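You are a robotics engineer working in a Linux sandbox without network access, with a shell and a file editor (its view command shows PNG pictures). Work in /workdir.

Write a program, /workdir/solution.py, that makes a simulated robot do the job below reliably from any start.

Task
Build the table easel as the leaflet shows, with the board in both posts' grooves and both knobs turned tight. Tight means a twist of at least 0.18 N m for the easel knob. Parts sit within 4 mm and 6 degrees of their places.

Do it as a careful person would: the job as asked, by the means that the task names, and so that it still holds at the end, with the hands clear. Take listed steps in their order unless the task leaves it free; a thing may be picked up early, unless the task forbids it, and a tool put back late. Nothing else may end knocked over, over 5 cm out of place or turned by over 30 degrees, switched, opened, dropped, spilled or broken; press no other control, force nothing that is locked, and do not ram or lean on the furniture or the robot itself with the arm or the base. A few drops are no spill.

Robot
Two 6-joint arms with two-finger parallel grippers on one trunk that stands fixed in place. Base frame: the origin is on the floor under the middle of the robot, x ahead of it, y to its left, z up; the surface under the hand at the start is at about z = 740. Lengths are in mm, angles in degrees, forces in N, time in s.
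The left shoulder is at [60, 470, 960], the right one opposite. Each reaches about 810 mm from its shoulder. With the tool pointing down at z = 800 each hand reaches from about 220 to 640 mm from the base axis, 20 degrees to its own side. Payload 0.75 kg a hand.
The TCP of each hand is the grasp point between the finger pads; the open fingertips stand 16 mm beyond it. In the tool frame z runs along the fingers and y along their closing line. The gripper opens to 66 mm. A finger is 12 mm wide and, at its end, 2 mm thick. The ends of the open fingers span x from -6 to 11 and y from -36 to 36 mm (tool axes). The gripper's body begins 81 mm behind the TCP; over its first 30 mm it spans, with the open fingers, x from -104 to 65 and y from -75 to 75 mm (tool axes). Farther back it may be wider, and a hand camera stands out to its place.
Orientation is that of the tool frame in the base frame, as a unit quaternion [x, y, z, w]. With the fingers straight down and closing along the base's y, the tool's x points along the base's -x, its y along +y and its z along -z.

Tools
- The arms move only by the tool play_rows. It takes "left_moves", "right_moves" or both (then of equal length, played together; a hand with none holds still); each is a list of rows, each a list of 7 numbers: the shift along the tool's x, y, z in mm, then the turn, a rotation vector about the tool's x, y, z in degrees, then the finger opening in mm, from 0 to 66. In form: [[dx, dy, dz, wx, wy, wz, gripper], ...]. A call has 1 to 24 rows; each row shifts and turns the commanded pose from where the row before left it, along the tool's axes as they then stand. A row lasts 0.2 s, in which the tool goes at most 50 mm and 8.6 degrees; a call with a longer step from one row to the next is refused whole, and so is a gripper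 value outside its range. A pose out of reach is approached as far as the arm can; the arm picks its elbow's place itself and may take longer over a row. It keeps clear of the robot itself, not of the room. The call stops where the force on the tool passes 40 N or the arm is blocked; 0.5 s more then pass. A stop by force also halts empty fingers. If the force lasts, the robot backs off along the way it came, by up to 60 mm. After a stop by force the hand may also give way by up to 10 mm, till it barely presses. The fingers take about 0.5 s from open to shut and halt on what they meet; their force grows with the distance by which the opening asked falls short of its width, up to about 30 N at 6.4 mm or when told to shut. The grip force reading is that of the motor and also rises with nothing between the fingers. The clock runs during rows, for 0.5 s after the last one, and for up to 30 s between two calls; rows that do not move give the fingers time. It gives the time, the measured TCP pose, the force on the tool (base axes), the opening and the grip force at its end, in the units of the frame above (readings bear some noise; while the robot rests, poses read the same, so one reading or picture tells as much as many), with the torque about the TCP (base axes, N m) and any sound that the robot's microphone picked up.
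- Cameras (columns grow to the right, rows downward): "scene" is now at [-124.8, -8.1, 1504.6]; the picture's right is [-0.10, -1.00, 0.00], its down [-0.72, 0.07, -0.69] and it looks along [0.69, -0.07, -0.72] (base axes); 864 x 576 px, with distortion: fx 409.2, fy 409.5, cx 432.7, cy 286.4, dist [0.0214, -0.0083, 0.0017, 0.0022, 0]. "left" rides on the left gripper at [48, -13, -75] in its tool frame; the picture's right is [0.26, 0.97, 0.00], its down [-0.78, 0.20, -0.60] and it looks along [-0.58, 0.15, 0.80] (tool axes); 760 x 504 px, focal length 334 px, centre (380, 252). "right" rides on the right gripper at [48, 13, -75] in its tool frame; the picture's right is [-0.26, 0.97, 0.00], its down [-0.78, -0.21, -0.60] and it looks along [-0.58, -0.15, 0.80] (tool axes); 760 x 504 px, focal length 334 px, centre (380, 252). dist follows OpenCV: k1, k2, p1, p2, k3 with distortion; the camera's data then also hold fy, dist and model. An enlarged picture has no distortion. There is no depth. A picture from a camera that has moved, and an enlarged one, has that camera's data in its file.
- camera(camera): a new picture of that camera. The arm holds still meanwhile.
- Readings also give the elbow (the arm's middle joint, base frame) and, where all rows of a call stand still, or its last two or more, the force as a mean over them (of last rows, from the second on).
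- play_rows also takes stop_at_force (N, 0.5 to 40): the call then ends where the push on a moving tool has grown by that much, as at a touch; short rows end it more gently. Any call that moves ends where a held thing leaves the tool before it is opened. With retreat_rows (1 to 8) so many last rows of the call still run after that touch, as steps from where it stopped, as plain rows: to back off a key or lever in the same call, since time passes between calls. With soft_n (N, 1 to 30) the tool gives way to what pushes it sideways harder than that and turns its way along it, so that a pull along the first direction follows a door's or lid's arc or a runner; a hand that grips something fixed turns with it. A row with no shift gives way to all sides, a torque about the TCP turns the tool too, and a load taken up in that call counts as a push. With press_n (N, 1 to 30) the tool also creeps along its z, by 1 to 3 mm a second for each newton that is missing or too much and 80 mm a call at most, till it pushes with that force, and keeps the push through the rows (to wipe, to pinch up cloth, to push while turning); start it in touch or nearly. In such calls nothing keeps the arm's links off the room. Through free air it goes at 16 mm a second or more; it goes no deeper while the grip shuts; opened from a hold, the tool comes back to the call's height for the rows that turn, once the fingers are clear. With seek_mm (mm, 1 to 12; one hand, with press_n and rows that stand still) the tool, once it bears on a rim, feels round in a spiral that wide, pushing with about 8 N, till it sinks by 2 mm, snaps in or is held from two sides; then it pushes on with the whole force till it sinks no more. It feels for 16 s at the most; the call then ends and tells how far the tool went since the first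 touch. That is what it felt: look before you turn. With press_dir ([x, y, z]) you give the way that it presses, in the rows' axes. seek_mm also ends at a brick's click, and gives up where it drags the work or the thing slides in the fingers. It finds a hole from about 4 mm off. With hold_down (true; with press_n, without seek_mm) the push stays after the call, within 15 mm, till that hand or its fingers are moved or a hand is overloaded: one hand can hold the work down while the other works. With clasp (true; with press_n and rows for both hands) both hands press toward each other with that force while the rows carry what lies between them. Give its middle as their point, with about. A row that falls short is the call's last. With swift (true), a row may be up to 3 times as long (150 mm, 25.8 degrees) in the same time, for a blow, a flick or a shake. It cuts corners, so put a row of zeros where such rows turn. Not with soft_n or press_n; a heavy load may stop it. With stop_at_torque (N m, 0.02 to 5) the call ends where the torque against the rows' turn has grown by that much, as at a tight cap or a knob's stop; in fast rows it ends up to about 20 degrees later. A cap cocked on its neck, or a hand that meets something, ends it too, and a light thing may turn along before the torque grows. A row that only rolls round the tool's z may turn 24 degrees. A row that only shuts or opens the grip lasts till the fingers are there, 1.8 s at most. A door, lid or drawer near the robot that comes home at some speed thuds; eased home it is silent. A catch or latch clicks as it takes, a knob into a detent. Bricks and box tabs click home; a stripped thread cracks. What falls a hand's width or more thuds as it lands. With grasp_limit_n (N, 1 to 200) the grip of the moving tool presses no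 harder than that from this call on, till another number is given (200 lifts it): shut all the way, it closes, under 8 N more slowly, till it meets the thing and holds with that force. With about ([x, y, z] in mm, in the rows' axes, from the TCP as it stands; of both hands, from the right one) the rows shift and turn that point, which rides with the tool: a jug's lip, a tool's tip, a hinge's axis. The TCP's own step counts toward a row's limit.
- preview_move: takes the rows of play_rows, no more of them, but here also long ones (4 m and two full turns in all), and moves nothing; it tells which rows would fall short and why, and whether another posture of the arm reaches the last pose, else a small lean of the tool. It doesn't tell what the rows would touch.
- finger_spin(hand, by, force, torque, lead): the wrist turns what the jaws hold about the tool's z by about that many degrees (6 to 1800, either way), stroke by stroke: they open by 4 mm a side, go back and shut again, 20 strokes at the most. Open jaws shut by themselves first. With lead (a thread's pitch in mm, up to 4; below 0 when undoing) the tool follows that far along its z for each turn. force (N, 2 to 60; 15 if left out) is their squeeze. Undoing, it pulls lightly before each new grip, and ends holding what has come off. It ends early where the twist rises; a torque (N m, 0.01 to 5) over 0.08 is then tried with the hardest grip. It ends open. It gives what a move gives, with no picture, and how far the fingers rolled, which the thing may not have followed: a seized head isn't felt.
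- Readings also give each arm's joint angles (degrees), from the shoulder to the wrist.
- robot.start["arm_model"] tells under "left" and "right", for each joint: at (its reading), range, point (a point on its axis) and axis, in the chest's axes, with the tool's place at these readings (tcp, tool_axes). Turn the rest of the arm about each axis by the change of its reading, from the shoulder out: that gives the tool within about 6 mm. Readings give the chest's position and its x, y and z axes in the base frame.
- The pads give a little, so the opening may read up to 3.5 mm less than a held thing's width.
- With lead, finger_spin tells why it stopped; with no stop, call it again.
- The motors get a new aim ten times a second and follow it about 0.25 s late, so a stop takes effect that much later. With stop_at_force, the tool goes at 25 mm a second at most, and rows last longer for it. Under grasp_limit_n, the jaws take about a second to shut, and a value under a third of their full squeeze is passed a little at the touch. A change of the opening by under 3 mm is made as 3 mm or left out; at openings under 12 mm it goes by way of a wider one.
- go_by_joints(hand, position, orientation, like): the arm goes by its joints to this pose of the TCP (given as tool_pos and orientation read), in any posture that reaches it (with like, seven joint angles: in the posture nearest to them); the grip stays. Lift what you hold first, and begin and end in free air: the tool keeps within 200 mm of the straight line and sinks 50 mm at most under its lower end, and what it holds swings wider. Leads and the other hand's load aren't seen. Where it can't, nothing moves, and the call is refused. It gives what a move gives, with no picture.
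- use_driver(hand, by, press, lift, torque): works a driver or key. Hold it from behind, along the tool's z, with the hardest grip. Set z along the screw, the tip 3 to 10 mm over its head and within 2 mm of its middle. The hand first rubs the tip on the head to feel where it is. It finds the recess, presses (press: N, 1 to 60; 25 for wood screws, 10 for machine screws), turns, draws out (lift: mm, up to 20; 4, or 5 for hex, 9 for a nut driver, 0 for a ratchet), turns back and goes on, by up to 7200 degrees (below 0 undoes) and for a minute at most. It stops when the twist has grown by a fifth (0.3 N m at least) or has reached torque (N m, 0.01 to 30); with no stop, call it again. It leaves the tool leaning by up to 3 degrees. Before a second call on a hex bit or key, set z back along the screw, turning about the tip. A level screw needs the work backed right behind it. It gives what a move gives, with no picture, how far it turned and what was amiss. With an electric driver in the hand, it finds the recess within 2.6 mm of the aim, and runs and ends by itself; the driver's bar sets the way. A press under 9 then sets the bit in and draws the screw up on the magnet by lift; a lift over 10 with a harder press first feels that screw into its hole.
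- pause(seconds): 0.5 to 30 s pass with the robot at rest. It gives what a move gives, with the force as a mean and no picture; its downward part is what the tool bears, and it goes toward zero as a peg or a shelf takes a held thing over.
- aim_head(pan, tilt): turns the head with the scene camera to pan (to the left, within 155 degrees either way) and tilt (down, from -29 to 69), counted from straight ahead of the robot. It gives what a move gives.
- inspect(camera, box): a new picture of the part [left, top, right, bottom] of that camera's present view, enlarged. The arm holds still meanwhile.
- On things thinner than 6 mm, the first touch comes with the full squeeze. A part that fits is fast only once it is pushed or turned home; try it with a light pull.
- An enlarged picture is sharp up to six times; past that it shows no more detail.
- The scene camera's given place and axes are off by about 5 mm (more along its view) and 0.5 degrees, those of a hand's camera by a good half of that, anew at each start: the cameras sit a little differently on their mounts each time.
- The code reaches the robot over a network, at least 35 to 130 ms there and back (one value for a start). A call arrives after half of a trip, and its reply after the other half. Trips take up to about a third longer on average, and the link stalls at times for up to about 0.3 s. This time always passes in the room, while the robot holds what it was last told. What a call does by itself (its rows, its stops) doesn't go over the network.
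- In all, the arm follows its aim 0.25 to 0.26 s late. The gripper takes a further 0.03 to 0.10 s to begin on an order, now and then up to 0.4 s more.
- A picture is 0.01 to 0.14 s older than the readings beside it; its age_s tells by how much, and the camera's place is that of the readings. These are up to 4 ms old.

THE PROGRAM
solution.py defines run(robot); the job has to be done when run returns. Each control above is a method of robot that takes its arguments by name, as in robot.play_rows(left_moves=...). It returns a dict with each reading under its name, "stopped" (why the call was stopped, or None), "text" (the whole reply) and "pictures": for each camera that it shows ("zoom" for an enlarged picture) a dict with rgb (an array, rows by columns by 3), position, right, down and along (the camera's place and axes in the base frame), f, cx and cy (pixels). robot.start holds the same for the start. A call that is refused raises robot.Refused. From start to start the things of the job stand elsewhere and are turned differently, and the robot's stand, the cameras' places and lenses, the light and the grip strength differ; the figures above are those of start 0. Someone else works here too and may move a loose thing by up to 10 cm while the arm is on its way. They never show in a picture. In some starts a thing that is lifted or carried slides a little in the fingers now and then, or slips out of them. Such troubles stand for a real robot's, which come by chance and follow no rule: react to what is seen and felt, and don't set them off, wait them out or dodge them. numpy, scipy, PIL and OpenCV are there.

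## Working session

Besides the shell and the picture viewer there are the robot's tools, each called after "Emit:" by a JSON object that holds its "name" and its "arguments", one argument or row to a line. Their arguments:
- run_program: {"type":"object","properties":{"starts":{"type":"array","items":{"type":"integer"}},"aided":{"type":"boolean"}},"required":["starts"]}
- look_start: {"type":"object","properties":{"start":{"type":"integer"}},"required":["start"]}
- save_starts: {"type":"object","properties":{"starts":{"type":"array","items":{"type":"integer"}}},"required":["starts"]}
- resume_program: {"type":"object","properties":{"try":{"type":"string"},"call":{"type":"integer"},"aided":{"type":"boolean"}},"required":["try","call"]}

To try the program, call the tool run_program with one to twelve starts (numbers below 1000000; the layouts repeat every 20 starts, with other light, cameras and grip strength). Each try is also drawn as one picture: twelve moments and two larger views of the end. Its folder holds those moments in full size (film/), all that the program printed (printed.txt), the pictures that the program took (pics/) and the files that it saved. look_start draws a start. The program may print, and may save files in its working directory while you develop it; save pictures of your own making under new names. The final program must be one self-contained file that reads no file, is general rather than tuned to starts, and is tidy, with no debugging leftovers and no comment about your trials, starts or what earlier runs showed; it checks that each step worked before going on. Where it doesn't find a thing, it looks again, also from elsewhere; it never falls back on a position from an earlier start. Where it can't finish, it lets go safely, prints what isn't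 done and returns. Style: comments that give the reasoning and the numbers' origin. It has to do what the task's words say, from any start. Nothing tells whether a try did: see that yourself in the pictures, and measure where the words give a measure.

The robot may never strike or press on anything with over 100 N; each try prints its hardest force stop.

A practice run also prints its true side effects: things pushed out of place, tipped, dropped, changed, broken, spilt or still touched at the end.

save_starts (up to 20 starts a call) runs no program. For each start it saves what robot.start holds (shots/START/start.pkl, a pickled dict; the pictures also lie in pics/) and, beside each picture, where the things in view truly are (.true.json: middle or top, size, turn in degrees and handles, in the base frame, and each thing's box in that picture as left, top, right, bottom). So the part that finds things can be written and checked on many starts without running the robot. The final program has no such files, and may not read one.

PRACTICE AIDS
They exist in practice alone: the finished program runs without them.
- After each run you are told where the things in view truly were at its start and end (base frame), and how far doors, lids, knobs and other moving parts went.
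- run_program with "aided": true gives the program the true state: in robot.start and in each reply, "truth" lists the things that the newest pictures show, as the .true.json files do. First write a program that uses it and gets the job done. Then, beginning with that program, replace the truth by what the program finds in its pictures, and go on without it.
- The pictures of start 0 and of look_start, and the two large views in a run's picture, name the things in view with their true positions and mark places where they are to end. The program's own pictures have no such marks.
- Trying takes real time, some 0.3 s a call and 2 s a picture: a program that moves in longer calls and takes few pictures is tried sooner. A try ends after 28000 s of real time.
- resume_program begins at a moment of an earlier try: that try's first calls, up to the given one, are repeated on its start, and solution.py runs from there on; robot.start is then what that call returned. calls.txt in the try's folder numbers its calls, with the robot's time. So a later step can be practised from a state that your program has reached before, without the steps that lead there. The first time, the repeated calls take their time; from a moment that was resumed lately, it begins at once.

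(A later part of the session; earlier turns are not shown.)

View /workdir/dev/a.png

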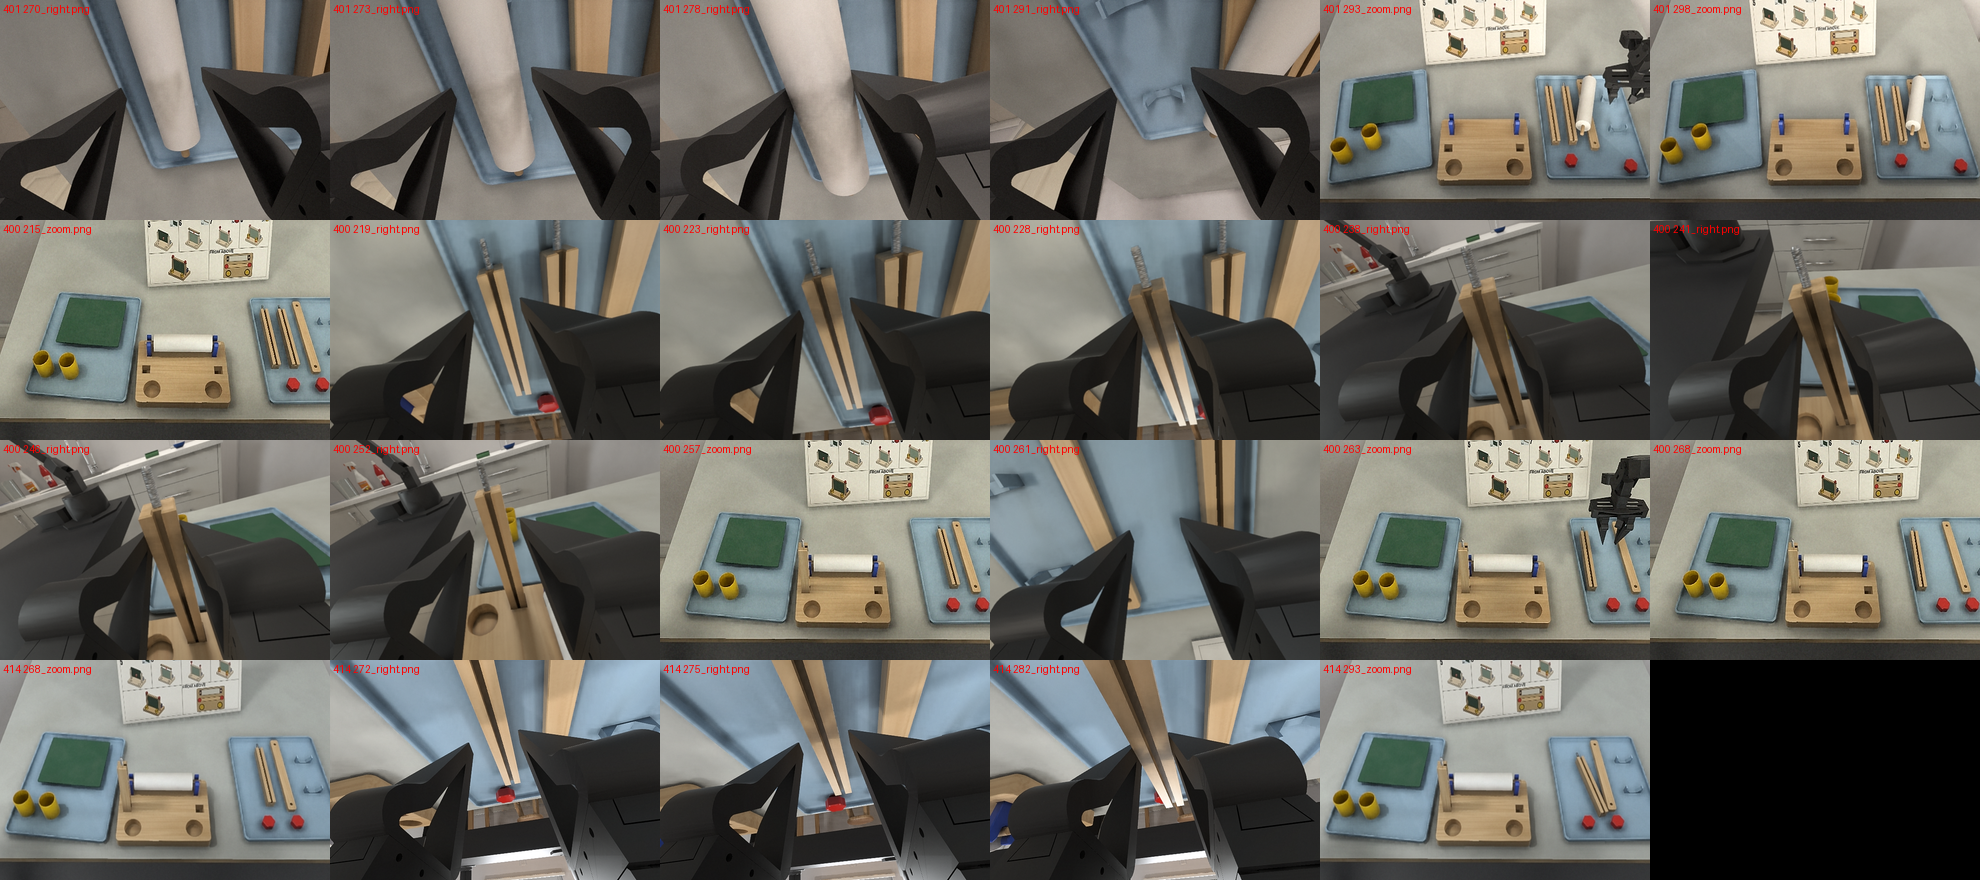

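View /workdir/dev/b.png

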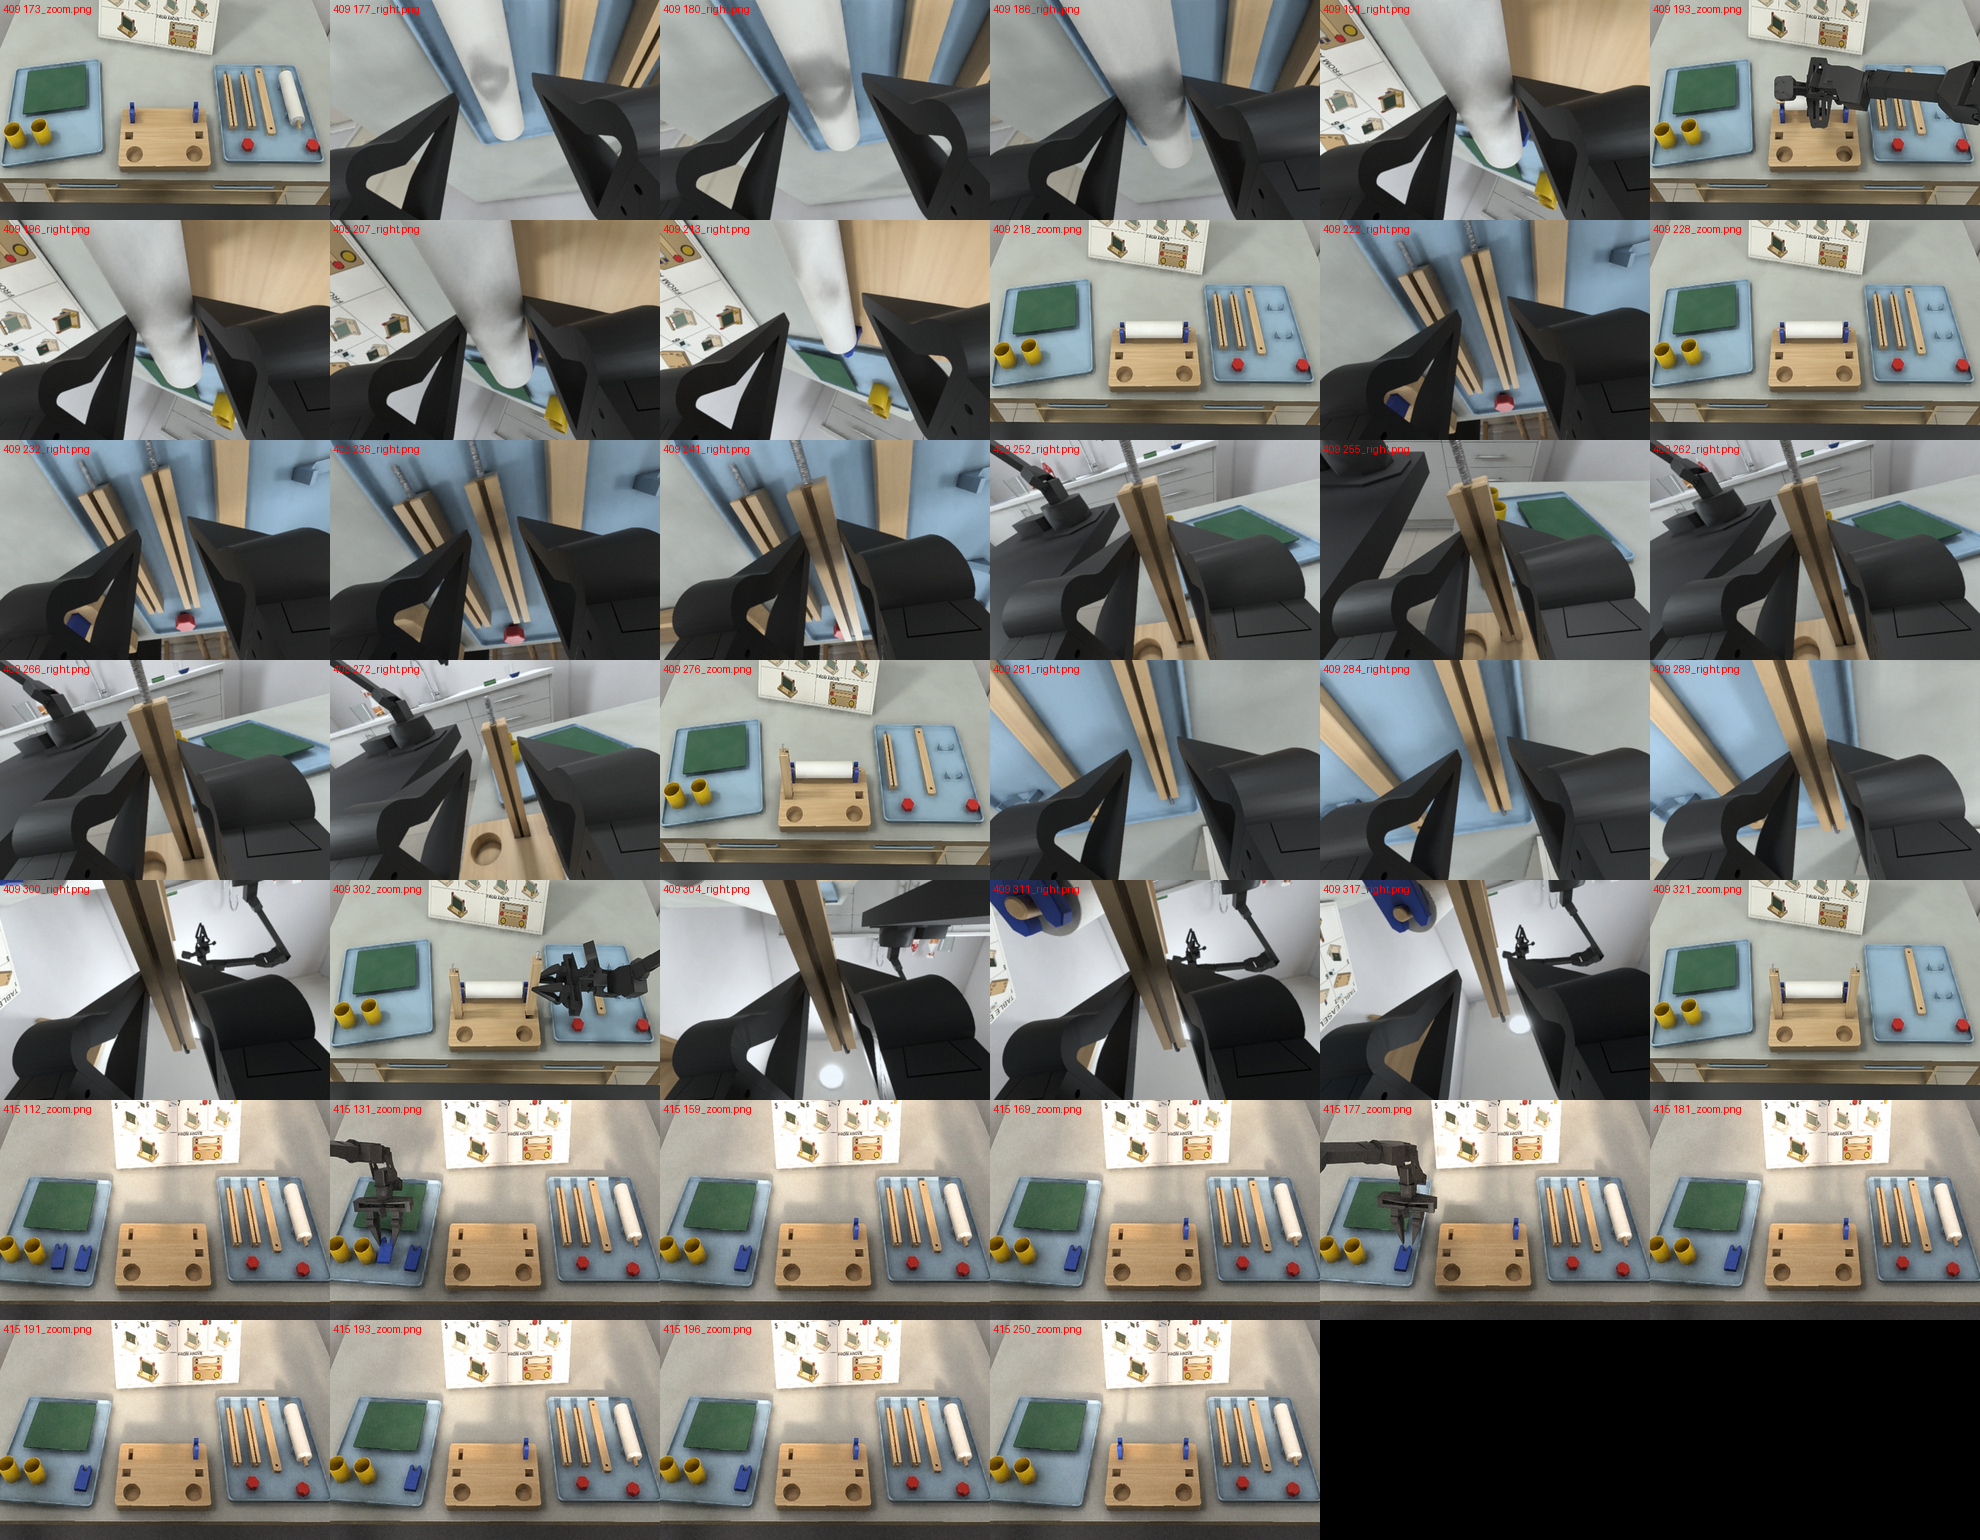

